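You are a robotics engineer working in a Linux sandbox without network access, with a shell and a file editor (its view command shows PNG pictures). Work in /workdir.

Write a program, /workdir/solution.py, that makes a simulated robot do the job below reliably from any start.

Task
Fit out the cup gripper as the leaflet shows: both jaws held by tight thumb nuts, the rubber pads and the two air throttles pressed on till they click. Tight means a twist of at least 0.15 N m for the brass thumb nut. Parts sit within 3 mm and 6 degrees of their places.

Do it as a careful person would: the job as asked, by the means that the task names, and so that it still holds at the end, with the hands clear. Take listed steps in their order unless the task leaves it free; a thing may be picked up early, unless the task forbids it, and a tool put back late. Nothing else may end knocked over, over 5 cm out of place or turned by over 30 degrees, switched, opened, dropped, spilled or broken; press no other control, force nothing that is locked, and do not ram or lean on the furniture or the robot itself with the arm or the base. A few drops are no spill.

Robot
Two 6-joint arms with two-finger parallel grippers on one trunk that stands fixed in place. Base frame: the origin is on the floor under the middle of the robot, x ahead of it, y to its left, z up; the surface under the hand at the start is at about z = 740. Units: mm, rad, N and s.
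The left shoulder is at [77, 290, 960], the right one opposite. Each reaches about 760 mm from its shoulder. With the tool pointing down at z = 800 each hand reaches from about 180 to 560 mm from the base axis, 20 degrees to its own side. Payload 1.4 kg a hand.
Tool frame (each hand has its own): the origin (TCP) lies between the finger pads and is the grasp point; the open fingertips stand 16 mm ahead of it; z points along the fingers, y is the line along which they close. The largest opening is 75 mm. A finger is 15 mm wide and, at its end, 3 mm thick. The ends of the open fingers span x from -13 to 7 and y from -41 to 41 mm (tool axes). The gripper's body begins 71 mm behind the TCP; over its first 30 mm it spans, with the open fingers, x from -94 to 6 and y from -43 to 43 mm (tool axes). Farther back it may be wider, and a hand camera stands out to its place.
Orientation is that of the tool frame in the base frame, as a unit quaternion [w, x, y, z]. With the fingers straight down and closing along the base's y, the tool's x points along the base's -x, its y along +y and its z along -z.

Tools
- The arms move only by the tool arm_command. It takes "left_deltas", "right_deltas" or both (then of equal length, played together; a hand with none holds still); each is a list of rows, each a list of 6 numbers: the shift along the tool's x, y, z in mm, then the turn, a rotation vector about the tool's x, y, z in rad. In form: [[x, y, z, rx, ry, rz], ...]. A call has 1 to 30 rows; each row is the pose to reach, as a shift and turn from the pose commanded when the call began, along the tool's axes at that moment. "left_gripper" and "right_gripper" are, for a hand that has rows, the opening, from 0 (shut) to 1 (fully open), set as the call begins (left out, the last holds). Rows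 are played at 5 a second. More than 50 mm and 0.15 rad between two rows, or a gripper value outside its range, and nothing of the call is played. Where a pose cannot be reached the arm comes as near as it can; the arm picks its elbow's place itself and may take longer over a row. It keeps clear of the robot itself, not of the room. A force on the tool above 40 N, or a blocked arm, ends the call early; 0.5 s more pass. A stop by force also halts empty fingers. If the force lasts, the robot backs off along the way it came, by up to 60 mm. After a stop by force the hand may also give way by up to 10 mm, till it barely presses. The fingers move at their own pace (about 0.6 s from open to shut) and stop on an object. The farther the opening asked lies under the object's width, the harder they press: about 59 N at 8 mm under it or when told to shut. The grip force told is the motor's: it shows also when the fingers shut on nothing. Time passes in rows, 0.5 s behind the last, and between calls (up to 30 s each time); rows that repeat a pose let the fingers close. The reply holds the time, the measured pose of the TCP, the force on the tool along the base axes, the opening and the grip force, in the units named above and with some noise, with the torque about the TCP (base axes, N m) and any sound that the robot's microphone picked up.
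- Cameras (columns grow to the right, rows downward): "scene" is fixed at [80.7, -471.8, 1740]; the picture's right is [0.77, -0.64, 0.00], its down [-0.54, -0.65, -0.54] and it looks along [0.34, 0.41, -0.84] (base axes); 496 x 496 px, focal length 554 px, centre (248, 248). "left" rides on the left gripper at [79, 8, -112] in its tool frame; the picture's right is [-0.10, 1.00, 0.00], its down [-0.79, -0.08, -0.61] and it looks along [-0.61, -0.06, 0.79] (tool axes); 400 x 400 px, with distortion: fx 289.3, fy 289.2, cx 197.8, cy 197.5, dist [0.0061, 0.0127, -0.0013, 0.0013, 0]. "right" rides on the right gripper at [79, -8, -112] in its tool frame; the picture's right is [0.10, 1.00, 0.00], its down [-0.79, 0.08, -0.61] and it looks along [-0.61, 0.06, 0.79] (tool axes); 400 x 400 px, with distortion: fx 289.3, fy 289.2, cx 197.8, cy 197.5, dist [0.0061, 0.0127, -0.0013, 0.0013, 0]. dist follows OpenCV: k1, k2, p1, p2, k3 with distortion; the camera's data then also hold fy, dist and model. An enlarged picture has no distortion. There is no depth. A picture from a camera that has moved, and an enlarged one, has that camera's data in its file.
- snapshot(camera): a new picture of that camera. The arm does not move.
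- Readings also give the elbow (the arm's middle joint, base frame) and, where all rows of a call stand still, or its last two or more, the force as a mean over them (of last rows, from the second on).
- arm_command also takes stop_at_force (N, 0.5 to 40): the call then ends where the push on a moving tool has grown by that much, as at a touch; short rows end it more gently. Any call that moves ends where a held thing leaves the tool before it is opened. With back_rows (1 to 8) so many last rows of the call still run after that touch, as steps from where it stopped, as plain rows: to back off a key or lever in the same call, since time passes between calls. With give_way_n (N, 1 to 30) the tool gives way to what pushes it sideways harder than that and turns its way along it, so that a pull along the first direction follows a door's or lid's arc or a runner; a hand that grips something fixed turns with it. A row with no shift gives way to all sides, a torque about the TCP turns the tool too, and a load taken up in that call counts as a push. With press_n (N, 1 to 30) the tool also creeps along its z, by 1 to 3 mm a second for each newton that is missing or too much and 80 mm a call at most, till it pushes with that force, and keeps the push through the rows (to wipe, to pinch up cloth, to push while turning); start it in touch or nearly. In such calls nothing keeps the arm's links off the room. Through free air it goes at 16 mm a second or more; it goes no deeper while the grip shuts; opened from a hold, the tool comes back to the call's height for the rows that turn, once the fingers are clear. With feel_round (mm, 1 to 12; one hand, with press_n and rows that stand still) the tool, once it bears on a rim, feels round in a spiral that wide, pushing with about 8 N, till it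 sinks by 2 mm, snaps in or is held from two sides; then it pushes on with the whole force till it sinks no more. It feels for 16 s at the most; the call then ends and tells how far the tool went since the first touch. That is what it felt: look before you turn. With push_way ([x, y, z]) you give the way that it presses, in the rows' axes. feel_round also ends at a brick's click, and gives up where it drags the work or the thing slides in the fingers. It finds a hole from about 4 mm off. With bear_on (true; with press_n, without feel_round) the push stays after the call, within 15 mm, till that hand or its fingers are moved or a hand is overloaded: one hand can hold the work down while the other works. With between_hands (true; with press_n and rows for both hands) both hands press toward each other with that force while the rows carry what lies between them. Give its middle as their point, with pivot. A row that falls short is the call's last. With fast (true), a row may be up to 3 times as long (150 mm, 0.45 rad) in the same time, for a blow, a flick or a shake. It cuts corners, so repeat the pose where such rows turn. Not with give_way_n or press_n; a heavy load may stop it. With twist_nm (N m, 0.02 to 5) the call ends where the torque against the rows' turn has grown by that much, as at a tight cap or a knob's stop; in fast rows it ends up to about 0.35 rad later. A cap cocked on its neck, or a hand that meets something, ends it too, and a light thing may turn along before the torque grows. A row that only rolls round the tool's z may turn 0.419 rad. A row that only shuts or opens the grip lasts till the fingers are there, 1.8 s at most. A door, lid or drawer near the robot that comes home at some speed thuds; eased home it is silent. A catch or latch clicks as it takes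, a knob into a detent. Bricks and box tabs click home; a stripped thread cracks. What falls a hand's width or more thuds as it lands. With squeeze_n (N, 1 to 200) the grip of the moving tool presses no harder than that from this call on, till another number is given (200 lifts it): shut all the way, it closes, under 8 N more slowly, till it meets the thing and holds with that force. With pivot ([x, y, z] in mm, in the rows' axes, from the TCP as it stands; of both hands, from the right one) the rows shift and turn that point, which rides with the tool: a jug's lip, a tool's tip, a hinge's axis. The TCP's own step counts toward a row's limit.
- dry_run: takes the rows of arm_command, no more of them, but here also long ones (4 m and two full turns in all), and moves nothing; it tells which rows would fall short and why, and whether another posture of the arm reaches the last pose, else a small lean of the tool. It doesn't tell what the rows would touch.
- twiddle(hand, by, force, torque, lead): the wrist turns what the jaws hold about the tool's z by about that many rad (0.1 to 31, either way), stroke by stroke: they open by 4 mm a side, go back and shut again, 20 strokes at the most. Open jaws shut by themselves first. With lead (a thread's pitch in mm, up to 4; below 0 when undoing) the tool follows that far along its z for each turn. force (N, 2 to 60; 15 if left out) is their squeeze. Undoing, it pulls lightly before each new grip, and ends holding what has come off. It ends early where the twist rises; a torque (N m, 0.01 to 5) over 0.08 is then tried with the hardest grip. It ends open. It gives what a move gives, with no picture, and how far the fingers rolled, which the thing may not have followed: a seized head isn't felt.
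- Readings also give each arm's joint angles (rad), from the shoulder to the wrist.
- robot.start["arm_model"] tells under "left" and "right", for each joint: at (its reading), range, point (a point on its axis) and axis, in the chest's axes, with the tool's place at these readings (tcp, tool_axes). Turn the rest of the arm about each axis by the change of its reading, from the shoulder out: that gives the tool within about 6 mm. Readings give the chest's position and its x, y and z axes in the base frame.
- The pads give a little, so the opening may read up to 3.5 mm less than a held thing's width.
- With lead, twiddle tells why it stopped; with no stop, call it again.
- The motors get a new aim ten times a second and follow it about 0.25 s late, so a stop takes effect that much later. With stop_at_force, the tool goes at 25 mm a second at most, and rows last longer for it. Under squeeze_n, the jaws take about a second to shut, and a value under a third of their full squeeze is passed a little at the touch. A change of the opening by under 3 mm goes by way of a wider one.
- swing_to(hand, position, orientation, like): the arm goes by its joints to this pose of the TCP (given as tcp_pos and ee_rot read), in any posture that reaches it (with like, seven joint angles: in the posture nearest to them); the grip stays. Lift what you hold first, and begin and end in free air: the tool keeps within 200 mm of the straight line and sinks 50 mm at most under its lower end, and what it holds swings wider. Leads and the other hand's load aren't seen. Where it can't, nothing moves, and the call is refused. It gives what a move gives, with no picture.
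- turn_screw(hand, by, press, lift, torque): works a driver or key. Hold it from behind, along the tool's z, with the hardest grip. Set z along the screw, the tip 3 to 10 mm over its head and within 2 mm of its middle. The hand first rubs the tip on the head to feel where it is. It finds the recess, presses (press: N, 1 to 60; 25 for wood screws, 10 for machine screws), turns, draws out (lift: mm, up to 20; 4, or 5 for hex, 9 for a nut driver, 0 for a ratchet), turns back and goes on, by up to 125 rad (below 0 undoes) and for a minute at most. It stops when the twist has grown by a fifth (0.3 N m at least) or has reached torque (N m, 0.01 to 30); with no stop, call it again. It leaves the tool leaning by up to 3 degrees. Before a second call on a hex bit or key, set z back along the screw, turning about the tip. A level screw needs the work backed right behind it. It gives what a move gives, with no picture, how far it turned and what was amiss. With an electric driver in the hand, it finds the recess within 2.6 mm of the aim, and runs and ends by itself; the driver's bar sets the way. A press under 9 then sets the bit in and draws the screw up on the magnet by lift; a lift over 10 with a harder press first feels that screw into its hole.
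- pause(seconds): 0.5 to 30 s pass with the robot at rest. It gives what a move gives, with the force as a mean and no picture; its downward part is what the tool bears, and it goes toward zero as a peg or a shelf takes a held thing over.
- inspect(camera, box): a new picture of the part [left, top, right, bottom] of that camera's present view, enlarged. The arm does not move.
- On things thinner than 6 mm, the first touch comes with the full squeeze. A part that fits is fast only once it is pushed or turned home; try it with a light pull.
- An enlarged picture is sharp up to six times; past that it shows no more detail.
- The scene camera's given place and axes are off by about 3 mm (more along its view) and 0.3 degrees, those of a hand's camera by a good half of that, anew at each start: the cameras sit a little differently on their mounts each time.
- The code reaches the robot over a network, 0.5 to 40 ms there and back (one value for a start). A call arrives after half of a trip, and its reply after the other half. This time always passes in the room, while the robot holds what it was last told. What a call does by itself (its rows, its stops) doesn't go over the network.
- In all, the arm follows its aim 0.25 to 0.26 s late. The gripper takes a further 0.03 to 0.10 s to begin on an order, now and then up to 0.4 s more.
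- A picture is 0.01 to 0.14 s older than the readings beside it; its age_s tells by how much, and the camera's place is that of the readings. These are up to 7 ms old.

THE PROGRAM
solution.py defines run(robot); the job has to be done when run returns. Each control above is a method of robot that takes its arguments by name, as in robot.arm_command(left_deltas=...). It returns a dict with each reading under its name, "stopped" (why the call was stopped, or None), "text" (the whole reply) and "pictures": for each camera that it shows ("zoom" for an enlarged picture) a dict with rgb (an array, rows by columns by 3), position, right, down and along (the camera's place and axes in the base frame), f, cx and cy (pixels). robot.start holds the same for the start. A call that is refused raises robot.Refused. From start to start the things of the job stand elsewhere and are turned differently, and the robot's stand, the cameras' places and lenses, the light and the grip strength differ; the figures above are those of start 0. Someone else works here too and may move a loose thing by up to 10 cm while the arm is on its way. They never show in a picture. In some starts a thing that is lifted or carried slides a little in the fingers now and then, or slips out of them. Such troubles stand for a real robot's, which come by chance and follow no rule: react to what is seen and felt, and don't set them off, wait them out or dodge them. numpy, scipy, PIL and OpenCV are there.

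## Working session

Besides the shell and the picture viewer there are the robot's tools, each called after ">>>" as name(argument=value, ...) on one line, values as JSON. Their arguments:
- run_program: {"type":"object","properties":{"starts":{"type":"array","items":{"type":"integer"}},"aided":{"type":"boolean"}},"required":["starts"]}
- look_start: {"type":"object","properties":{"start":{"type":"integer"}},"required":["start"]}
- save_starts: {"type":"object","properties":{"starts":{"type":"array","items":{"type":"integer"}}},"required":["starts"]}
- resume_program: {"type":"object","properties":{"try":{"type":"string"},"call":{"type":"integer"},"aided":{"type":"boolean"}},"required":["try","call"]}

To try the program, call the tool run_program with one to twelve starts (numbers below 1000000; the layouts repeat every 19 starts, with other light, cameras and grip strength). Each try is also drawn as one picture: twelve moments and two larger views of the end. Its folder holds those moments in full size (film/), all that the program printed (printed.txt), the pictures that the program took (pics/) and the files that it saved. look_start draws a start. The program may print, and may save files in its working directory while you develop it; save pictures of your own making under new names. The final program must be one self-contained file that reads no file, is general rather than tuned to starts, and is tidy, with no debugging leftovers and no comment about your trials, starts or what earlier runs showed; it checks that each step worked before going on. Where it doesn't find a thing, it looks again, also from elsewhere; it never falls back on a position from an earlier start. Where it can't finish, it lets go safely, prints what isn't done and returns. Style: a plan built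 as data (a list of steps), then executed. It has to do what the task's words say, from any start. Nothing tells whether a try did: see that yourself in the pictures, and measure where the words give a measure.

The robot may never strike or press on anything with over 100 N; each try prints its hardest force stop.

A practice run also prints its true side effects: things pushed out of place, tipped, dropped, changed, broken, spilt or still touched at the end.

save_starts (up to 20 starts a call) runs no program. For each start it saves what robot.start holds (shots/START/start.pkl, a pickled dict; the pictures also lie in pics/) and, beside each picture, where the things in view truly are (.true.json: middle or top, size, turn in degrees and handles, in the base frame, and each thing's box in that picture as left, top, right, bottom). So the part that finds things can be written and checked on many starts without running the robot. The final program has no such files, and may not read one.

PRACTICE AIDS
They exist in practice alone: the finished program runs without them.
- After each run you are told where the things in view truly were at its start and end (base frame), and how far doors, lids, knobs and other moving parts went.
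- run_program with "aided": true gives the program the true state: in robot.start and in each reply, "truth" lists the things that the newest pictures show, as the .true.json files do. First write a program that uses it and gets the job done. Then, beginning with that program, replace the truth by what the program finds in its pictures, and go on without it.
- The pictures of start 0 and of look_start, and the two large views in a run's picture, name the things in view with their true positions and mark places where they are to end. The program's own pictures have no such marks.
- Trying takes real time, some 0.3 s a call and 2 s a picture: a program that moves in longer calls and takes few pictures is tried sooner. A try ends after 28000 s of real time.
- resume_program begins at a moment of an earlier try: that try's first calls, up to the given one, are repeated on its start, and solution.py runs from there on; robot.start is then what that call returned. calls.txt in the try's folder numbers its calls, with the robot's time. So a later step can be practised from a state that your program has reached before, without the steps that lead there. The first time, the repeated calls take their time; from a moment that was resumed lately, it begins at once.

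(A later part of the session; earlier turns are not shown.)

```bash
cd /workdir && cat build.sh && wc -l src/*.py dev/*.py && cat src/a_geometry.py src/b_models.py
```

```text
#!/bin/bash
# build.sh [final | experiment.py]
cd /workdir
if [ "$1" = final ]; then cat src/?_*.py | grep -v '#DBG$' > solution.py; else cat src/?_*.py dev/hooks.py $1 > solution.py; fi
cat src/?_*.py dev/hooks.py > dev/sol.py
python3 -c "import solution" && wc -l solution.py; rm -rf __pycache__
   228 src/a_geometry.py
   101 src/b_models.py
   190 src/c_vision.py
   215 src/d_arm.py
   212 src/e_bench.py
   150 src/f_skills.py
    19 src/g_plan.py
    27 dev/bundle.py
     9 dev/ed.py
    56 dev/fixm.py
    62 dev/hooks.py
    69 dev/kin.py
    11 dev/mont.py
    33 dev/mot.py
    21 dev/replay.py
    20 dev/sk.py
  1177 dev/sol.py
    32 dev/util.py
   129 dev/vis.py
  2761 total
"""Fits out the cup gripper: two jaws, two thumb nuts, four rubber pads, two air throttles.

Everything is found with the hand cameras, by matching the outlines of solid models to the
pictures. The fixture doubles as the target on which the arms' joint readings are corrected.
The job is the list PLAN at the end of this file; each step is checked before the next begins.
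Poses are 4 x 4 matrices; units are mm, rad and N.
"""
import itertools
from collections import namedtuple

import cv2
import numpy as np
from numpy.linalg import inv, norm
from scipy.ndimage import gaussian_filter1d
from scipy.optimize import least_squares
from scipy.spatial import ConvexHull
from scipy.spatial.transform import Rotation

TABLE = 740.0
X, Y, Z = range(3)
UP = np.array([0.0, 0.0, 1.0])


class Setback(Exception):
    """An action did not go as planned; the step may be tried again."""


# ---------------------------------------------------------------- poses

def unit(v):
    return v / (norm(v, axis=-1, keepdims=True) + 1e-12)


def dot(a, b):
    return (a * b).sum(-1)


def shift(x=0.0, y=0.0, z=0.0):
    offset = np.stack(np.broadcast_arrays(x, y, z), -1)
    pose = np.tile(np.eye(4), offset.shape[:-1] + (1, 1))
    pose[..., :3, 3] = offset
    return pose


def turn(axis, angle):
    pose = np.tile(np.eye(4), np.shape(angle) + (1, 1))
    i, j = (axis + 1) % 3, (axis + 2) % 3
    pose[..., i, i] = pose[..., j, j] = np.cos(angle)
    pose[..., j, i], pose[..., i, j] = np.sin(angle), -np.sin(angle)
    return pose


def make_pose(position, rotation):
    pose = shift(*position)
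    pose[:3, :3] = rotation.as_matrix()
    return pose


def from_row(row):
    """The pose of a shift and a rotation vector."""
    return make_pose(row[:3], Rotation.from_rotvec(row[3:]))


def to_row(pose):
    return np.concatenate([pose[..., :3, 3], Rotation.from_matrix(pose[..., :3, :3]).as_rotvec()], -1)


def apply(pose, points):
    return np.asarray(points, float) @ pose[:3, :3].T + pose[:3, 3]


def heading(pose):
    return np.arctan2(pose[1, 0], pose[0, 0])


def lean(pose):
    """The angle between a pose's z axis and the upright."""
    return np.arccos(np.clip(pose[2, 2], -1, 1))


# ---------------------------------------------------------------- solids

def silhouette(points, tangent, face, other_face, bevel, eye):
    """Outline points of rounded edges, their outward normals, and which of them show as outline."""
    sight = unit(points - eye)
    normal = unit(np.cross(tangent, sight))
    normal *= np.sign(dot(normal, face + other_face))[:, None]
    return points + bevel * normal, normal, dot(face, sight) * dot(other_face, sight) < 0


class Prism:
    """A convex solid between two polygons. Without a colour it only hides and blocks.

    `marks` tells how many outline points the edges get: of the top, the sides and the foot.
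    """

    def __init__(self, top, foot, colour=None, marks=(8, 4, 8), bevel=0.0):
        top, foot = np.array(top, float), np.array(foot, float)
        self.colour, self.bevel, self.corners = colour, bevel, np.vstack([top, foot])
        self.planes = np.unique(ConvexHull(self.corners).equations.round(6), axis=0)
        face = unit(np.cross(np.roll(top, -1, 0) - top, foot - top))
        face *= np.sign(dot(top - self.corners.mean(0), face))[:, None]
        before, up = np.roll(face, 1, 0), np.tile(UP, (len(top), 1))
        inward = -bevel * (face + before) / (1 + dot(face, before))[:, None]
        top, foot = top + inward - bevel * up, foot + inward + bevel * up
        counts = np.concatenate([np.broadcast_to(m, len(top)) for m in marks])
        edge = np.repeat(np.arange(len(counts)), counts)
        along = np.concatenate([(np.arange(n) + 0.5) / max(n, 1) for n in counts])
        start = np.vstack([top, foot, foot])[edge]
        end = np.vstack([np.roll(top, -1, 0), top, np.roll(foot, -1, 0)])[edge]
        self.edges = (start + (end - start) * along[:, None], unit(end - start),
                      np.vstack([face] * 3)[edge], np.vstack([up, before, -up])[edge])

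    def outline(self, eye):
        return silhouette(*self.edges, self.bevel, eye)

    def hides(self, eye, points, slack):
        rate = (points - eye) @ self.planes[:, :3].T + 1e-9
        cut = -(self.planes[:, :3] @ eye + self.planes[:, 3] + slack) / rate
        return np.where(rate < 0, cut, 0).max(1).clip(0) < np.where(rate > 0, cut, 1).min(1).clip(None, 1)

    def distance(self, points):
        return (points @ self.planes[:, :3].T + self.planes[:, 3]).max(1)


def slab(polygon, z0, z1, *args, **kwargs):
    return Prism([(*p, z1) for p in polygon], [(*p, z0) for p in polygon], *args, **kwargs)


def box(x0, x1, y0, y1, *args, **kwargs):
    return slab([(x0, y0), (x1, y0), (x1, y1), (x0, y1)], *args, **kwargs)


class Drum:
    """An upright cylinder. `shows` names its outlines: top, sides, foot, or the whole ring."""

    def __init__(self, x, y, radius, z0, z1, colour=None, shows='top sides', marks=16, bevel=0.0):
        self.axis, self.radius, self.z0, self.z1 = np.array([x, y], float), radius, z0, z1
        self.colour, self.shows, self.bevel = colour, shows, bevel
        angle = (np.arange(marks) + 0.5) * 2 * np.pi / marks
        self.spokes = np.c_[np.cos(angle), np.sin(angle), np.zeros(marks)]
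        self.corners = np.vstack([(x, y, z) + radius * self.spokes[::marks // 8] for z in (z0, z1)])

    def outline(self, eye):
        ring, tangent = (self.radius - self.bevel) * self.spokes, np.cross(UP, self.spokes)
        low, high = np.r_[self.axis, self.z0 + self.bevel], np.r_[self.axis, self.z1 - self.bevel]
        found = []
        if 'ring' in self.shows:
            found.append(silhouette(high + ring, tangent, self.spokes, self.spokes, 0, eye)[:2]
                         + (np.ones(len(ring), bool),))
        if 'top' in self.shows:
            found.append(silhouette(high + ring, tangent, self.spokes, UP, self.bevel, eye))
        if 'foot' in self.shows:
            found.append(silhouette(low + ring, tangent, self.spokes, -UP, self.bevel, eye))
        if 'sides' in self.shows:
            dx, dy = eye[:2] - self.axis
            count = len(ring) // 4
            line = low + (high - low) * ((np.arange(count) + 0.5) / count)[:, None]
            for side in (1, -1):
                angle = np.arctan2(dy, dx) + side * np.arccos(min(1, self.radius / np.hypot(dx, dy)))
                normal = np.tile([np.cos(angle), np.sin(angle), 0], (count, 1))
                found.append((line + self.radius * normal, normal, np.full(count, np.hypot(dx, dy) > self.radius)))
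        return [np.concatenate(column) for column in zip(*found)]

    def hides(self, eye, points, slack):
        if self.z1 - self.z0 <= 2 * slack:
            return np.zeros(len(points), bool)
        ray, start = points - eye + 1e-9, eye[:2] - self.axis
        a, b = dot(ray[:, :2], ray[:, :2]), ray[:, :2] @ start
        root = np.sqrt(np.maximum(b * b - a * (start @ start - (self.radius - slack) ** 2), 0))
        cuts = np.sort([(z - eye[2]) / ray[:, 2] for z in (self.z0 + slack, self.z1 - slack)], 0)
        return np.maximum((-b - root) / a, cuts[0]).clip(0) < np.minimum((root - b) / a, cuts[1]).clip(None, 1)

    def distance(self, points):
        return np.maximum(norm(points[:, :2] - self.axis, axis=1) - self.radius,
                          np.maximum(points[:, 2] - self.z1, self.z0 - points[:, 2]))


class Thing:
    """Solids at a pose in the room."""

    def __init__(self, solids, pose, kind=None):
        self.solids, self.pose, self.kind = solids, pose, kind
        self.corners = np.vstack([solid.corners for solid in solids])
        self.middle = (self.corners.min(0) + self.corners.max(0)) / 2
        self.radius = norm(self.corners - self.middle, axis=1).max()

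    @property
    def centre(self):
        return apply(self.pose, self.middle)

    @property
    def points(self):
        return apply(self.pose, self.corners)

    def outline(self, eye):
        """Outline points that the thing does not hide itself, their normals and colours."""
        eye = apply(inv(self.pose), eye)
        found = []
        for index, solid in enumerate(self.solids):
            if solid.colour:
                points, normals, shows = solid.outline(eye)
                found.append((points[shows], normals[shows], np.full(shows.sum(), index)))
        points, normals, owner = (np.concatenate(column) for column in zip(*found))
        free = ~np.any([solid.hides(eye, points, 0.6) & (owner != index)
                        for index, solid in enumerate(self.solids)], 0)
        colours = np.array([solid.colour or '' for solid in self.solids])[owner]
        return apply(self.pose, points[free]), normals[free] @ self.pose[:3, :3].T, colours[free]

    def hides(self, eye, points, slack=0.0):
        hidden = norm(np.cross(unit(points - eye), self.centre - eye), axis=1) < self.radius - slack
        if hidden.any():
            back = inv(self.pose)
            eye, points = apply(back, eye), apply(back, points[hidden])
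            hidden[hidden] = np.any([solid.hides(eye, points, slack) for solid in self.solids], 0)
        return hidden

    def distance(self, points, enough=40.0):
        """How far points (in an array of any shape) are from the thing, told up to `enough`."""
        result = np.full(points.shape[:-1], enough)
        low, high = self.points.min(0) - enough, self.points.max(0) + enough
        near = ((points > low) & (points < high)).all(-1)
        if near.any():
            local = apply(inv(self.pose), points[near])
            result[near] = np.min([solid.distance(local) for solid in self.solids], 0).clip(None, enough)
        return result


# ---------------------------------------------------------------- the kit

# The fixture's frame: the middle of its plate, on the table, x toward the air ports.
SLIDER_Y, SLIDER_TOP, BODY_TOP = 33.0, 65.9, 58.1
STUD_X, STUD_TOP = 25.7, 87.1
PORT_X, PORT_SEAT, PORT_TOP = 77.7, 62.4, 72.7
# A jaw's frame: the foot of its stud hole, x toward its root.
JAW_HEIGHT, PIN_TOP = 13.8, 30.4
PINS = ((-63.85, 9.7), (-115.1, 6.3))


def fixture_solids():
    solids = [box(-106.9, 106.9, -84.7, 84.7, 0, 7.75, 'blue', (20, 0, 20), 1.0),
              box(-80.1, -64.5, -61.7, 61.7, 7.75, SLIDER_TOP, 'any', (12, 4, 0), 1.0),
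              box(-2.45, 95.7, -60.1, 60.1, 7.75, BODY_TOP, 'any', (15, 4, 0), 3.0),
              box(-2.55, -2.45, -34.5, 34.5, 36.1, 51.7, 'dark', (12, 4, 12))]
    for y, colour in ((SLIDER_Y, 'blue'), (-SLIDER_Y, 'red')):
        solids += [box(0.7, 39.5, y - 14.8, y + 14.8, BODY_TOP, SLIDER_TOP, 'dark', bevel=0.6),
                   Drum(STUD_X, y, 2.87, SLIDER_TOP, STUD_TOP, 'any', bevel=1.2),
                   Drum(STUD_X - 17.1, y, 2.7, SLIDER_TOP, 72.8, 'any', 'sides', 8, 1.2),
                   Drum(PORT_X, y, 14.8, BODY_TOP + 0.1, BODY_TOP + 0.1, colour, 'ring', 32),
                   Drum(PORT_X, y, 8.0, BODY_TOP, PORT_SEAT),
                   Drum(PORT_X, y, 3.74, PORT_SEAT, PORT_TOP, 'any', bevel=1.0)]
    return solids


def jaw_solids(side):
    """A jaw whose arc bulges toward +y (side 1) or -y (side -1)."""
    def piece(polygon, rim, upright):
        return slab(np.multiply(polygon, (1, side)), 0, JAW_HEIGHT, 'dark', (rim, upright, rim), 0.3)

    def arc(radius, angle):
        return -86.85 + radius * np.sin(angle), -33.0 + radius * np.cos(angle)

    solids = [piece([(-24, -11.9), (12, -11.9), (12, 11.9), (-24, 11.9), (-24, -5.75)],
                    (10, 8, 10, 0, 2), (4, 4, 4, 0, 0)),
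              piece([(-50, -5.75), (-24, -5.75), (-24, 11.9), (-52, 11.9)], (8, 0, 8, 0), 0)]
    angles = np.linspace(-0.902, 0.902, 13)
    for a, b in zip(angles, angles[1:]):
        tip = 4 * (a == angles[0])
        solids.append(piece([arc(40.4, a), arc(40.4, b), arc(56.55, b), arc(56.55, a)],
                            (2, 0, 2, tip), (tip, 0, 0, tip)))
    solids += [Drum(x, side * y, 4.05, JAW_HEIGHT, PIN_TOP, 'any', bevel=2.25) for x, y in PINS]
    return solids + [Drum(x, 0, radius, JAW_HEIGHT, JAW_HEIGHT, 'any', 'ring')
                     for x, radius in ((0, 3.45), (-17.1, 3.0))]


def throttle_solids(colour):
    return [Drum(0, 0, 8.92, 0, 11, colour, 'sides foot', 48),
            Drum(0, 0, 8.92, 10, 19.0, colour, 'top sides', 40, 0.4),
            Drum(0, 0, 7.05, 19.0, 26.0, 'any', bevel=0.8),
            Drum(0, 0, 2.5, 26.0, 29.2),
            Drum(0, 0, 5.0, 29.2, 35.0, 'any', marks=24, bevel=0.8)]


NUT_SOLIDS = [Drum(0, 0, 8.0, 0, 3.36),
              Drum(0, 0, 10.7, 3.36, 14, 'brass', 'top sides foot', 64),
              Drum(0, 0, 3.3, 14, 14, 'any', 'ring', 24)]
PAD_SOLIDS = [Drum(0, 0, 10.03, 0, 14, 'orange', 'sides foot', 48, 0.45),
              Drum(0, 0, 10.03, 10, 26.3, 'orange', 'top sides', 48, 2.6)]

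# A part is gripped across `width` at `grip_x`, with the fingertips `grip_z` above its foot.
# Its foot meets the pin that it goes on when it is `entry` above its seat.
Kind = namedtuple('Kind', 'name colour solids count round width grip_x grip_z entry')
LEFT_JAW = Kind('left jaw', 'dark', jaw_solids(1), 1, False, 23.8, -11, 3.5, STUD_TOP - SLIDER_TOP)
RIGHT_JAW = LEFT_JAW._replace(name='right jaw', solids=jaw_solids(-1))
NUT = Kind('thumb nut', 'brass', NUT_SOLIDS, 2, True, 21.4, 0, 3.5, STUD_TOP - SLIDER_TOP - JAW_HEIGHT)
PAD = Kind('rubber pad', 'orange', PAD_SOLIDS, 4, True, 20.0, 0, 7.0, PIN_TOP - JAW_HEIGHT)
BLUE_THROTTLE = Kind('blue throttle', 'blue', throttle_solids('blue'), 1, True, 17.9, 0, 9.5, PORT_TOP - PORT_SEAT)
RED_THROTTLE = BLUE_THROTTLE._replace(name='red throttle', colour='red', solids=throttle_solids('red'))
KINDS = (LEFT_JAW, RIGHT_JAW, NUT, PAD, BLUE_THROTTLE, RED_THROTTLE)

# Sections of a finger in the tool frame: z, x of its back, y of its inner and outer faces.
FINGER = np.array([(13.2, -6.0, -0.2, 2.5), (0.2, -18.1, 0.1, 4.8), (-13.8, -30.6, 0.85, 7.3),
                   (-32.8, -47.3, 1.9, 15.1), (-53, -95, 2.0, 24), (-71, -95, 2.0, 24)])
FINGER_FRONT = 6.6


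def hand_solids(opening):
    solids = [box(-94, 9, -62, 62, -100, -64)]
    for side in (1, -1):
        sections = [[(x, side * (opening / 2 + y), z) for x, y in
                     ((back, inner), (FINGER_FRONT, inner), (FINGER_FRONT, outer), (back, outer))]
                    for z, back, inner, outer in FINGER]
        solids += [Prism(sections[i], sections[i + 1], 'dark' if i < 3 else None, (4 * (i == 0), 10, 0))
                   for i in range(len(FINGER) - 1)]
    return solids


def hand_points(opening):
    """Points on the fingers, the gripper's body, the camera and its rod."""
    points = list(itertools.product((-94, -44, 7), (-45, -15, 15, 45), (-70,)))
    cube = list(itertools.product((-12, 0, 12), (-20, -7, 7, 20), (-12, 12)))
    points += [*apply(shift(87, 0, -123) @ turn(Y, -0.66), cube), *((x, 0, -118) for x in (30, 45, 60))]
    for z in np.linspace(-53, 13, 9):
        back, outer = (np.interp(z, FINGER[::-1, 0], FINGER[::-1, column]) for column in (1, 3))
        across = [side * (opening / 2 + y) for side in (1, -1) for y in (0, outer)]
        points += itertools.product(np.linspace(back, FINGER_FRONT, 3), across, (z,))
    return np.array(points)
```

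```bash
cd /workdir && cat src/c_vision.py
```

```text
# ---------------------------------------------------------------- seeing

class View:
    """A picture and the pose of the camera that took it."""

    def __init__(self, picture, pose):
        self.image = cv2.GaussianBlur(np.asarray(picture['rgb'], np.float32), (0, 0), 0.7)
        self.size, self.focal = len(self.image), picture['f']
        self.middle = np.array([picture['cx'], picture['cy']]) - 0.5
        self.place(pose)

    def place(self, pose):
        self.axes, self.eye = pose[:3, :3], pose[:3, 3]

    def local(self, points):
        return (points - self.eye) @ self.axes

    def pixels(self, points):
        local = self.local(points)
        return self.middle + self.focal * local[..., :2] / np.maximum(local[..., 2:], 1)

    def rays(self, pixels):
        return unit(np.insert((pixels - self.middle) / self.focal, 2, 1, axis=-1) @ self.axes.T)

    def on_level(self, pixels, z):
        """Where the rays through pixels meet the height z."""
        rays = self.rays(pixels)
        return self.eye + rays * (z - self.eye[2]) / np.minimum(rays[..., 2:], -1e-3)

    def shows(self, points, screens, border=3):
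        pixels = self.pixels(points)
        shown = ((pixels > border) & (pixels < self.size - 1 - border)).all(1) & (self.local(points)[:, 2] > 20)
        for screen in screens:
            shown[shown] = ~screen.hides(self.eye, points[shown], 0.3)
        return shown

    def sample(self, pixels):
        pixels = pixels.astype(np.float32)
        return cv2.remap(self.image, pixels[..., 0], pixels[..., 1], cv2.INTER_LINEAR,
                         borderMode=cv2.BORDER_REPLICATE)

    def blobs(self, screens):
        """Yields the colour and the pixels of each patch that stands out from the table."""
        coarse = np.mgrid[2:self.size:4, 2:self.size:4].T
        ground = self.on_level(coarse, TABLE)
        free = self.shows(ground.reshape(-1, 3), screens, 0).reshape(coarse.shape[:2])
        level = np.log(self.image + 12)
        table = level[2::4, 2::4][free & on_bench(ground)]
        if not len(table):
            return
        free = cv2.resize(cv2.erode(free.astype(np.uint8), np.ones((3, 3))), (self.size, self.size)) > 0
        red, green, blue = np.moveaxis(level - np.median(table, 0), -1, 0)
        warm, yellow = red - green, green - blue
        masks = {'orange': (warm > 0.5) & (yellow > 0.25), 'red': (warm > 0.4) & (yellow < 0.25),
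                 'brass': (warm < 0.5) & (yellow > 0.35) & (yellow > 1.6 * warm), 'blue': yellow + warm < -0.55,
                 'dark': (green < -0.9) & (np.abs(warm) < 0.25) & (np.abs(yellow) < 0.25)}
        for colour, mask in masks.items():
            mask = cv2.morphologyEx((mask & free).astype(np.uint8), cv2.MORPH_OPEN, np.ones((2, 2)))
            count, labels = cv2.connectedComponents(cv2.dilate(mask, np.ones((5, 5))))
            for label in range(1, count):
                yield colour, np.argwhere((labels == label) & (mask > 0))[:, ::-1] - 0.5


def on_bench(points):
    """Whether points lie over the part of the table that the arms can work on."""
    return (points[..., X] > 190) & (np.hypot(points[..., X] - 60, np.abs(points[..., Y]) - 300) < 790)


def tint(rgb, colour):
    """A measure that is higher on things of that colour than beside them."""
    red, green, blue = np.moveaxis(rgb, -1, 0)
    total = red + green + blue + 30
    if colour == 'dark':
        return -np.log(total) / 1.2
    if colour == 'blue':
        return np.clip((blue - red) / total / 0.25, 0, 1)
    if colour == 'brass':
        return np.clip(((green - blue) / total - 0.07) / 0.12, 0, 1)
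    return np.clip(((red - green) / total - 0.1) / 0.2, 0, 1)


def find_edges(view, things, screens, reach):
    """Seeks the picture's edge within `reach` pixels of each outline point of the things.

    Returns the points, their normals in the picture, the edges' places along them, and weights.
    """
    found = []
    for thing in things:
        outline = thing.outline(view.eye)
        shown = view.shows(outline[0], [other for other in (*things, *screens) if other is not thing])
        found.append([column[shown] for column in outline])
    points, normals, colours = (np.concatenate(column) for column in zip(*found))
    pixels, normals = view.pixels(points), unit((normals @ view.axes)[:, :2])
    if not len(points):
        return points, normals, np.zeros(0), np.zeros(0)
    steps = np.arange(-int(reach) - 3, int(reach) + 3.1, 0.5)
    lines = pixels[:, None] + steps[:, None] * normals[:, None]
    aside = (normals[:, ::-1] * (1, -1))[:, None]
    profile = sum(view.sample(lines + k * aside) for k in (-1, 0, 1)) / 3
    slope, steps = norm(profile[:, 6:-2] - profile[:, 2:-6], axis=2), steps[4:-4]
    weight = np.minimum(slope / 40, 1)
    for colour in set(colours) - {'any'}:
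        rows = colours == colour
        level, dark = tint(profile[rows], colour), tint(profile[rows], 'dark')
        shaded = np.clip(2 - profile[rows][:, :-8].sum(2) / 35, 0, 1)      # deep shade has no colour to tell
        drop = np.maximum(level[:, :-8] - level[:, 8:], shaded * (dark[:, :-8] - dark[:, 8:]))
        weight[rows] = np.clip(drop / 0.4, 0, 1) * np.minimum(slope[rows] / 15, 1)
    score, rows = weight * np.sqrt(slope), np.arange(len(points))
    score[:, 1:-1] *= (slope[:, 1:-1] >= slope[:, :-2]) & (slope[:, 1:-1] > slope[:, 2:])
    # Edges are preferred near the one slide of the whole outline that most of them agree on.
    slides = np.mgrid[-1:1:21j, -1:1:21j].reshape(2, -1)
    slides = slides[:, norm(slides, axis=0) <= 1]
    columns = np.searchsorted(steps, reach * normals @ slides - 0.25).clip(0, len(steps) - 1)
    votes = gaussian_filter1d(score, 1 + reach / 4)[rows[:, None], columns].sum(0)
    agreed = reach * normals @ slides[:, np.argmax(votes * (1 - 0.25 * dot(slides.T, slides.T)))]
    best = (score * np.exp(-((steps - agreed[:, None]) / max(2, reach / 2)) ** 2))[:, 1:-1].argmax(1) + 1
    a, b, c = (slope[rows, best + k] for k in (-1, 0, 1))
    offset = steps[best] + 0.5 * np.clip(0.5 * (a - c) / np.minimum(a - 2 * b + c, -1e-6), -1, 1)
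    return points, normals, dot(pixels, normals) + offset, weight[rows, best] * (score[rows, best] > 0)


Match = namedtuple('Match', 'motion quality count surprise')


def match(views, things, screens, spread, reach, frame=None):
    """Finds the rigid motion that lays the things' outlines on the edges in the views.

    `spread` is how far the things may be off (three shifts and three turns in `frame`, or
    about the first thing's middle) and `reach` how far from the outlines edges are sought at first. The quality of the match is
    the share of the outline that has an edge under it in the end, its surprise the motion
    measured in spreads.
    """
    frame = things[0].pose @ shift(*things[0].middle) if frame is None else frame
    stiffness = 1 / np.square(spread)
    scales = [view.focal / norm(frame[:3, 3] - view.eye) for view in views]
    row, motion, hits = np.zeros(6), np.eye(4), []
    for span in np.geomspace(reach, 0.3, 2 + int(2.2 * np.log(reach / 0.3))):
        moved = [Thing(thing.solids, motion @ thing.pose) for thing in things]
        spans = [max(2.0, span * scale) for scale in scales]
        edges = [find_edges(view, moved, screens, s) for view, s in zip(views, spans)]
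        undo = inv(motion)
        for tolerance in (4, 2, 1, 1):
            matrix, pull, hits = np.diag(stiffness), -stiffness * row, []
            for view, s, (points, normals, places, weights) in zip(views, spans, edges):
                points = apply(motion @ undo, points)
                local, miss = view.local(points), (places - dot(view.pixels(points), normals)) / (0.35 * s)
                rate = np.c_[normals, -dot(normals, local[:, :2]) / local[:, 2]] @ view.axes.T @ frame[:3, :3]
                rate *= view.focal / local[:, 2:] / (0.35 * s)
                rate = np.c_[rate, np.cross(apply(inv(frame), points) - row[:3], rate)]
                trust = weights / (1 + (miss / tolerance) ** 2) ** 2
                matrix, pull = matrix + rate.T @ (rate * trust[:, None]), pull + rate.T @ (trust * miss)
                hits += list((np.abs(miss) < 1.7) & (weights > 0.15))
            row = row + np.linalg.solve(matrix, pull)
            motion = frame @ from_row(row) @ inv(frame)
    sketch(views, things, screens, motion, hits, row)  #DBG
    return Match(motion, sum(hits) / max(len(hits), 20), len(hits), np.abs(row / spread).max())


def best_match(views, options, screens, spread, reach, quality=0.65, least=30):
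    """Matches each option, moving it accordingly, and returns the best if that is good enough."""
    best = None
    for option in options:
        found = match(views, [option], screens, spread, reach)
        option.pose = found.motion @ option.pose
        if found.quality > quality and found.count >= least and found.surprise < 5:
            best, quality = option, found.quality
    return best


STANDING = (5, 5, 3, 0.015, 0.015, 0.1)     # how far a part on the table may be from where it seems to be


def guesses(kind, view, pixels):
    """Yields the poses in which a part of that kind could have made a patch."""
    middle = Thing(kind.solids, np.eye(4)).middle
    ground = view.on_level(pixels, TABLE + (middle[Z] if kind is PAD else 8))
    centre = ground.mean(0)
    area = on_bench(centre) * len(pixels) * (view.local(centre)[Z] / view.focal) ** 2
    if kind.round and 70 < area < 1200:
        yield shift(centre[X], centre[Y], TABLE)
    if not kind.round and 1200 < area < 9000:
        way = np.linalg.svd(ground - centre, full_matrices=False)[2][0]
        low, high = np.percentile((ground - centre) @ way, (0.5, 99.5))
        ends = [(low + high) / 2] if high - low > 132 else [low + 73, high - 73]
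        for along, flip in itertools.product(ends, (0, np.pi)):
            if 80 < high - low < 185:
                x, y, _ = centre + along * way
                yield shift(x, y, TABLE) @ turn(Z, np.arctan2(way[Y], way[X]) + flip) @ shift(*-middle[:2])
```

```bash
cd /workdir && cat src/d_arm.py
```

```text
# ---------------------------------------------------------------- an arm

DOWN = turn(Y, np.pi)
PINCH = shift(0.5, 0, 9.5)                  # the middle of the fingertips' faces, in the tool frame
UPPER_ARM, FOREARM, FOREARM_BEND = 264.0, np.hypot(245, 60), np.arctan2(60, 245)
LINKS = (shift(20), shift(z=UPPER_ARM) @ turn(Y, -np.pi / 2), shift(245, 0, 60), shift(74), np.eye(4),
         shift(166.3, 0, -44) @ turn(Y, np.pi / 2))
JOINT_AXES = (Z, Y, Y, Y, Z, X)
LOWEST = np.array([-1.9, -1.4, 0.50, -1.50, -1.50, -2.03])
HIGHEST = np.array([1.9, 1.95, 2.85, 1.50, 1.50, 2.03])
RESERVE = np.array([0.3, 0.2, 0.12, 0.05, 0.08, 0.08])      # plans keep this far from the joints' ends
STIFFNESS = np.array([80e3, 80e3, 80e3, 10e3, 10e3, 10e3])  # N mm per rad
SHAKE = np.array([0.004, 0.012, -0.012, 0.012, 0.005, 0.005])
FADING = np.outer([1, -0.83, 0.67, -0.54, 0.42, -0.33, 0.25, -0.17, 0], SHAKE)
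CRUISE = TABLE + 150                        # the fingertips travel at this height or above it
FULL_OPENING = 75.0


def stance(x, y, z, yaw, tilt):
    """The hand with its fingertips at a point, leaning by `tilt` so that it points along `yaw`."""
    return shift(x, y, z) @ turn(Z, yaw) @ turn(Y, -tilt) @ DOWN @ inv(PINCH)


class Arm:
    """One arm with its gripper and camera. Poses given to it and by it are true ones."""

    def __init__(self, robot, side):
        self.robot, self.side, self.reply = robot, side, robot.start
        self.sign = 1 if side == 'left' else -1
        self.base = np.round(robot.start['chest position']) + (60, 300 * self.sign, 0)
        self.aim = self.reading             # what the robot was last told, in terms of its readings
        self.adrift = True                  # whether the robot's own aim may differ from that
        self.offsets = np.zeros(6)          # true joint angles less their readings
        self.skew = np.eye(4)               # the error that is left near the present work
        self.opening = FULL_OPENING
        self.held = None                    # the part in the hand, with its pose in the tool frame
        picture = robot.start['pictures'][side]
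        axes = Rotation.from_matrix(np.transpose([picture[key] for key in ('right', 'down', 'along')]))
        self.mount = inv(self.reading) @ make_pose(picture['position'], axes)
        self.mount_known = False
        self.lens = picture

    def read(self, name):
        return np.array(self.reply[f'{self.side}_{name}'])

    @property
    def reading(self):
        return make_pose(self.read('tcp_pos'), Rotation.from_quat(np.roll(self.read('ee_rot'), -1)))

    @property
    def pose(self):
        return self.true(self.reading)

    @property
    def hand(self):
        return Thing(hand_solids(max(self.read('width'), self.held.kind.width + 1 if self.held else 0)), self.pose)

    @property
    def load(self):
        """The part in the hand, with its pose in the room."""
        return Thing(self.held.solids, self.pose @ self.held.pose, self.held.kind)

    # kinematics

    def frames(self, angles):
        """The frame of each joint, and last that of the tool."""
        frames = [shift(*self.base)]
        for axis, angle, link in zip(JOINT_AXES, np.moveaxis(angles, -1, 0), LINKS):
            frames.append(frames[-1] @ turn(axis, angle) @ link)
        return frames

    def solve(self, pose):
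        """Joint angles for poses. Beyond the arm's reach the elbow's angle is out of its range."""
        wrist = shift(*-self.base) @ pose @ inv(LINKS[-1])
        swing = np.arctan2(wrist[..., Y, 3], wrist[..., X, 3])
        wrist = turn(Z, -swing) @ wrist
        pitch = np.arctan2(-wrist[..., Z, X], wrist[..., X, X])
        out, high = wrist[..., X, 3] - 20 - 74 * np.cos(pitch), wrist[..., Z, 3] + 74 * np.sin(pitch)
        cosine = (out ** 2 + high ** 2 - UPPER_ARM ** 2 - FOREARM ** 2) / (2 * UPPER_ARM * FOREARM)
        bend = np.arccos(np.clip(cosine, -1, np.cos(LOWEST[2] - FOREARM_BEND)))
        shoulder = np.arctan2(out, high) - np.arctan2(FOREARM * np.sin(bend), UPPER_ARM + FOREARM * np.cos(bend))
        elbow = bend + FOREARM_BEND
        return np.stack([swing, shoulder, elbow - (cosine - np.cos(bend)), pitch - shoulder - elbow + np.pi / 2,
                         np.arcsin(np.clip(wrist[..., Y, X], -1, 1)),
                         np.arctan2(-wrist[..., Y, Z], wrist[..., Y, Y])], -1)

    def true(self, reading):
        return self.skew @ self.frames(self.solve(reading) + self.offsets)[-1]

    def angles(self, pose):
        """The joint readings at which the hand truly is at a pose."""
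        return self.solve(inv(self.skew) @ pose) - self.offsets

    def room(self, pose):
        """How far each joint is from the end of what plans may use of it."""
        angles = self.angles(pose)
        return np.minimum(angles - LOWEST, HIGHEST - angles) - RESERVE

    def strain(self, pose):
        """How awkward poses are for the arm; 100 and more where it does not get there."""
        room, angles = self.room(pose), self.angles(pose)
        short = -room.min(-1)
        cost = np.exp(-room.clip(0) / 0.15) @ (1, 1, 4, 1, 1, 1) + 0.3 * (angles[..., 4:] ** 2).sum(-1)
        return cost + np.where(short > 0, 100 + 100 * short, 0)

    def raised(self, pose, height):
        """A pose lifted, and drawn toward the shoulder as far as the arm's length asks."""
        inward = unit((self.base - pose[:3, 3])[:2])
        poses = shift(*np.outer(inward, np.arange(0, 150, 3)), height) @ pose
        return poses[np.argmax(self.room(poses)[:, 2] > -0.03)]

    def pressing(self, pose, force):
        """The joint aims at which the soft arm, held at a pose, presses with a force."""
        angles = self.angles(pose)
        frames = self.frames(angles)
        tip = (frames[-1] @ PINCH)[:3, 3]
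        levers = [np.cross(frame[:3, axis], tip - frame[:3, 3]) for frame, axis in zip(frames, JOINT_AXES)]
        return angles + np.dot(levers, force) / STIFFNESS

    def route(self, poses):
        """Joint angles, closely spaced, along arcs about the shoulder from the aim through poses."""
        marks = []
        for pose in (self.true(self.aim), *poses):
            x, y, z = (pose @ PINCH)[:3, 3] - self.base
            swing = np.arctan2(y, x)
            attitude = Rotation.from_matrix((turn(Z, -swing) @ pose @ DOWN)[:3, :3])
            marks.append([swing, np.hypot(x, y), z, *attitude.as_euler('ZYX')])
        dense = np.vstack([np.linspace(a, b, 60) for a, b in zip(marks, marks[1:])])
        dense = gaussian_filter1d(np.pad(dense, ((20, 20), (0, 0)), 'edge'), 5, 0, mode='nearest')
        swing, out, z, yaw, pitch, bank = dense.T
        return self.angles(shift(*self.base) @ turn(Z, swing) @ shift(out, 0, z) @ turn(Z, yaw)
                           @ turn(Y, pitch) @ turn(X, bank) @ DOWN @ inv(PINCH)).clip(LOWEST, HIGHEST)

    def paced(self, angles, pace):
        """Picks rows from a dense route so that the arm starts and stops gently."""
        poses = self.frames(angles)[-1]
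        steps = to_row(inv(poses[:-1]) @ poses[1:])
        effort = np.max([norm(steps[:, :3], axis=1) / 42, norm(steps[:, 3:], axis=1) / 0.135,
                         np.abs(np.diff(angles[:, :4], axis=0)).max(1) / 0.12], 0) / pace
        done = np.r_[0, np.cumsum(effort + 1e-9)]
        count = int(np.ceil(done[-1] + min(2.0, 1.5 * done[-1])))
        speed = np.minimum(np.minimum(np.arange(count), np.arange(count)[::-1]) + 0.5, 2)
        marks = done[-1] * np.cumsum(speed) / speed.sum()
        return np.column_stack([np.interp(marks, done, column) for column in angles.T])

    # motion

    def play(self, angles, **options):
        """Sends rows of joint aims to the robot."""
        poses = self.frames(np.clip(angles, LOWEST, HIGHEST))[-1]
        for first in range(0, len(poses), 30):
            chunk = poses[first:first + 30]
            self.reply = self.robot.arm_command(**options, **{
                f'{self.side}_deltas': to_row(inv(self.aim) @ chunk).tolist(),
                f'{self.side}_gripper': self.opening / FULL_OPENING})
            self.aim = chunk[-1]
            trouble = self.reply['stopped'] or next((key for key in self.reply if 'out of reach' in key), None)
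            if trouble:
                note('trouble', trouble, self.reply.get(trouble), self.read('force'), self.read('joint angles'))  #DBG
                self.aim, self.adrift = self.reading, True
                raise Setback(trouble)

    def move(self, *poses, pace=1.0, settle=False, wait=False, **options):
        """Moves through poses. To settle, it ends with a fading shake that frees sticking joints."""
        angles = self.paced(self.route(poses), pace)
        self.play(np.vstack([angles, angles[-1] + FADING[:len(FADING) * settle], *[angles[-1]] * wait]), **options)

    def aloft(self, pose):
        return self.raised(pose, max(0.0, CRUISE - (pose @ PINCH)[Z, 3]))

    def travel(self, pose, **options):
        """Moves to a pose by way of the free air above the work."""
        if self.adrift:
            self.move(self.aloft(self.pose))
            turned = np.roll(Rotation.from_matrix(self.aim[:3, :3]).as_quat(), 1)
            self.reply = self.robot.swing_to(hand=self.side, position=self.aim[:3, 3].tolist(),
                                             orientation=turned.tolist(), like=self.read('joint angles').tolist())
            self.adrift = False
        self.skew = np.eye(4)
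        self.move(self.aloft(self.true(self.aim)), self.aloft(pose), pose, **options)

    def grip(self, opening, **options):
        self.opening = opening
        self.play([self.solve(self.aim)], **options)

    def park(self):
        rest = stance(290, 440 * self.sign, TABLE + 210, 0.55 * self.sign, 0.1)
        if norm((self.pose - rest)[:3, 3]) > 30:
            self.travel(rest)

    # camera

    def look(self, points=None, margin=0.0):
        """Takes a picture; with points, one that is enlarged to hold them and a margin round them."""
        lens = View(self.lens, self.pose @ self.mount)
        half, middle = lens.size / 2, np.full(2, lens.size / 2)
        if points is not None:
            pixels = lens.pixels(points).clip(0, lens.size)
            extra = margin * lens.focal / norm(points.mean(0) - lens.eye)
            half = np.clip(np.ptp(pixels, axis=0).max() / 2 + extra, lens.size / 12, half)
            middle = np.clip((pixels.min(0) + pixels.max(0)) / 2, half, lens.size - half)
        reply = self.robot.inspect(camera=self.side, box=np.r_[middle - half, middle + half].tolist())
        return View(reply['pictures']['zoom'], self.pose @ self.mount)

    def find_fingers(self):
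        """Learns how the camera sits on the hand from how the fingers show in its picture."""
        if self.mount_known:
            return
        found = match([self.look()], [self.hand], [], (3, 3, 3, 0.004, 0.004, 0.004), 6)
        note('fingers', self.side, found.quality, to_row(inv(self.pose) @ found.motion @ self.pose))  #DBG
        if found.quality > 0.6:
            self.mount = inv(self.pose) @ inv(found.motion) @ self.pose @ self.mount
            self.mount_known = True
```

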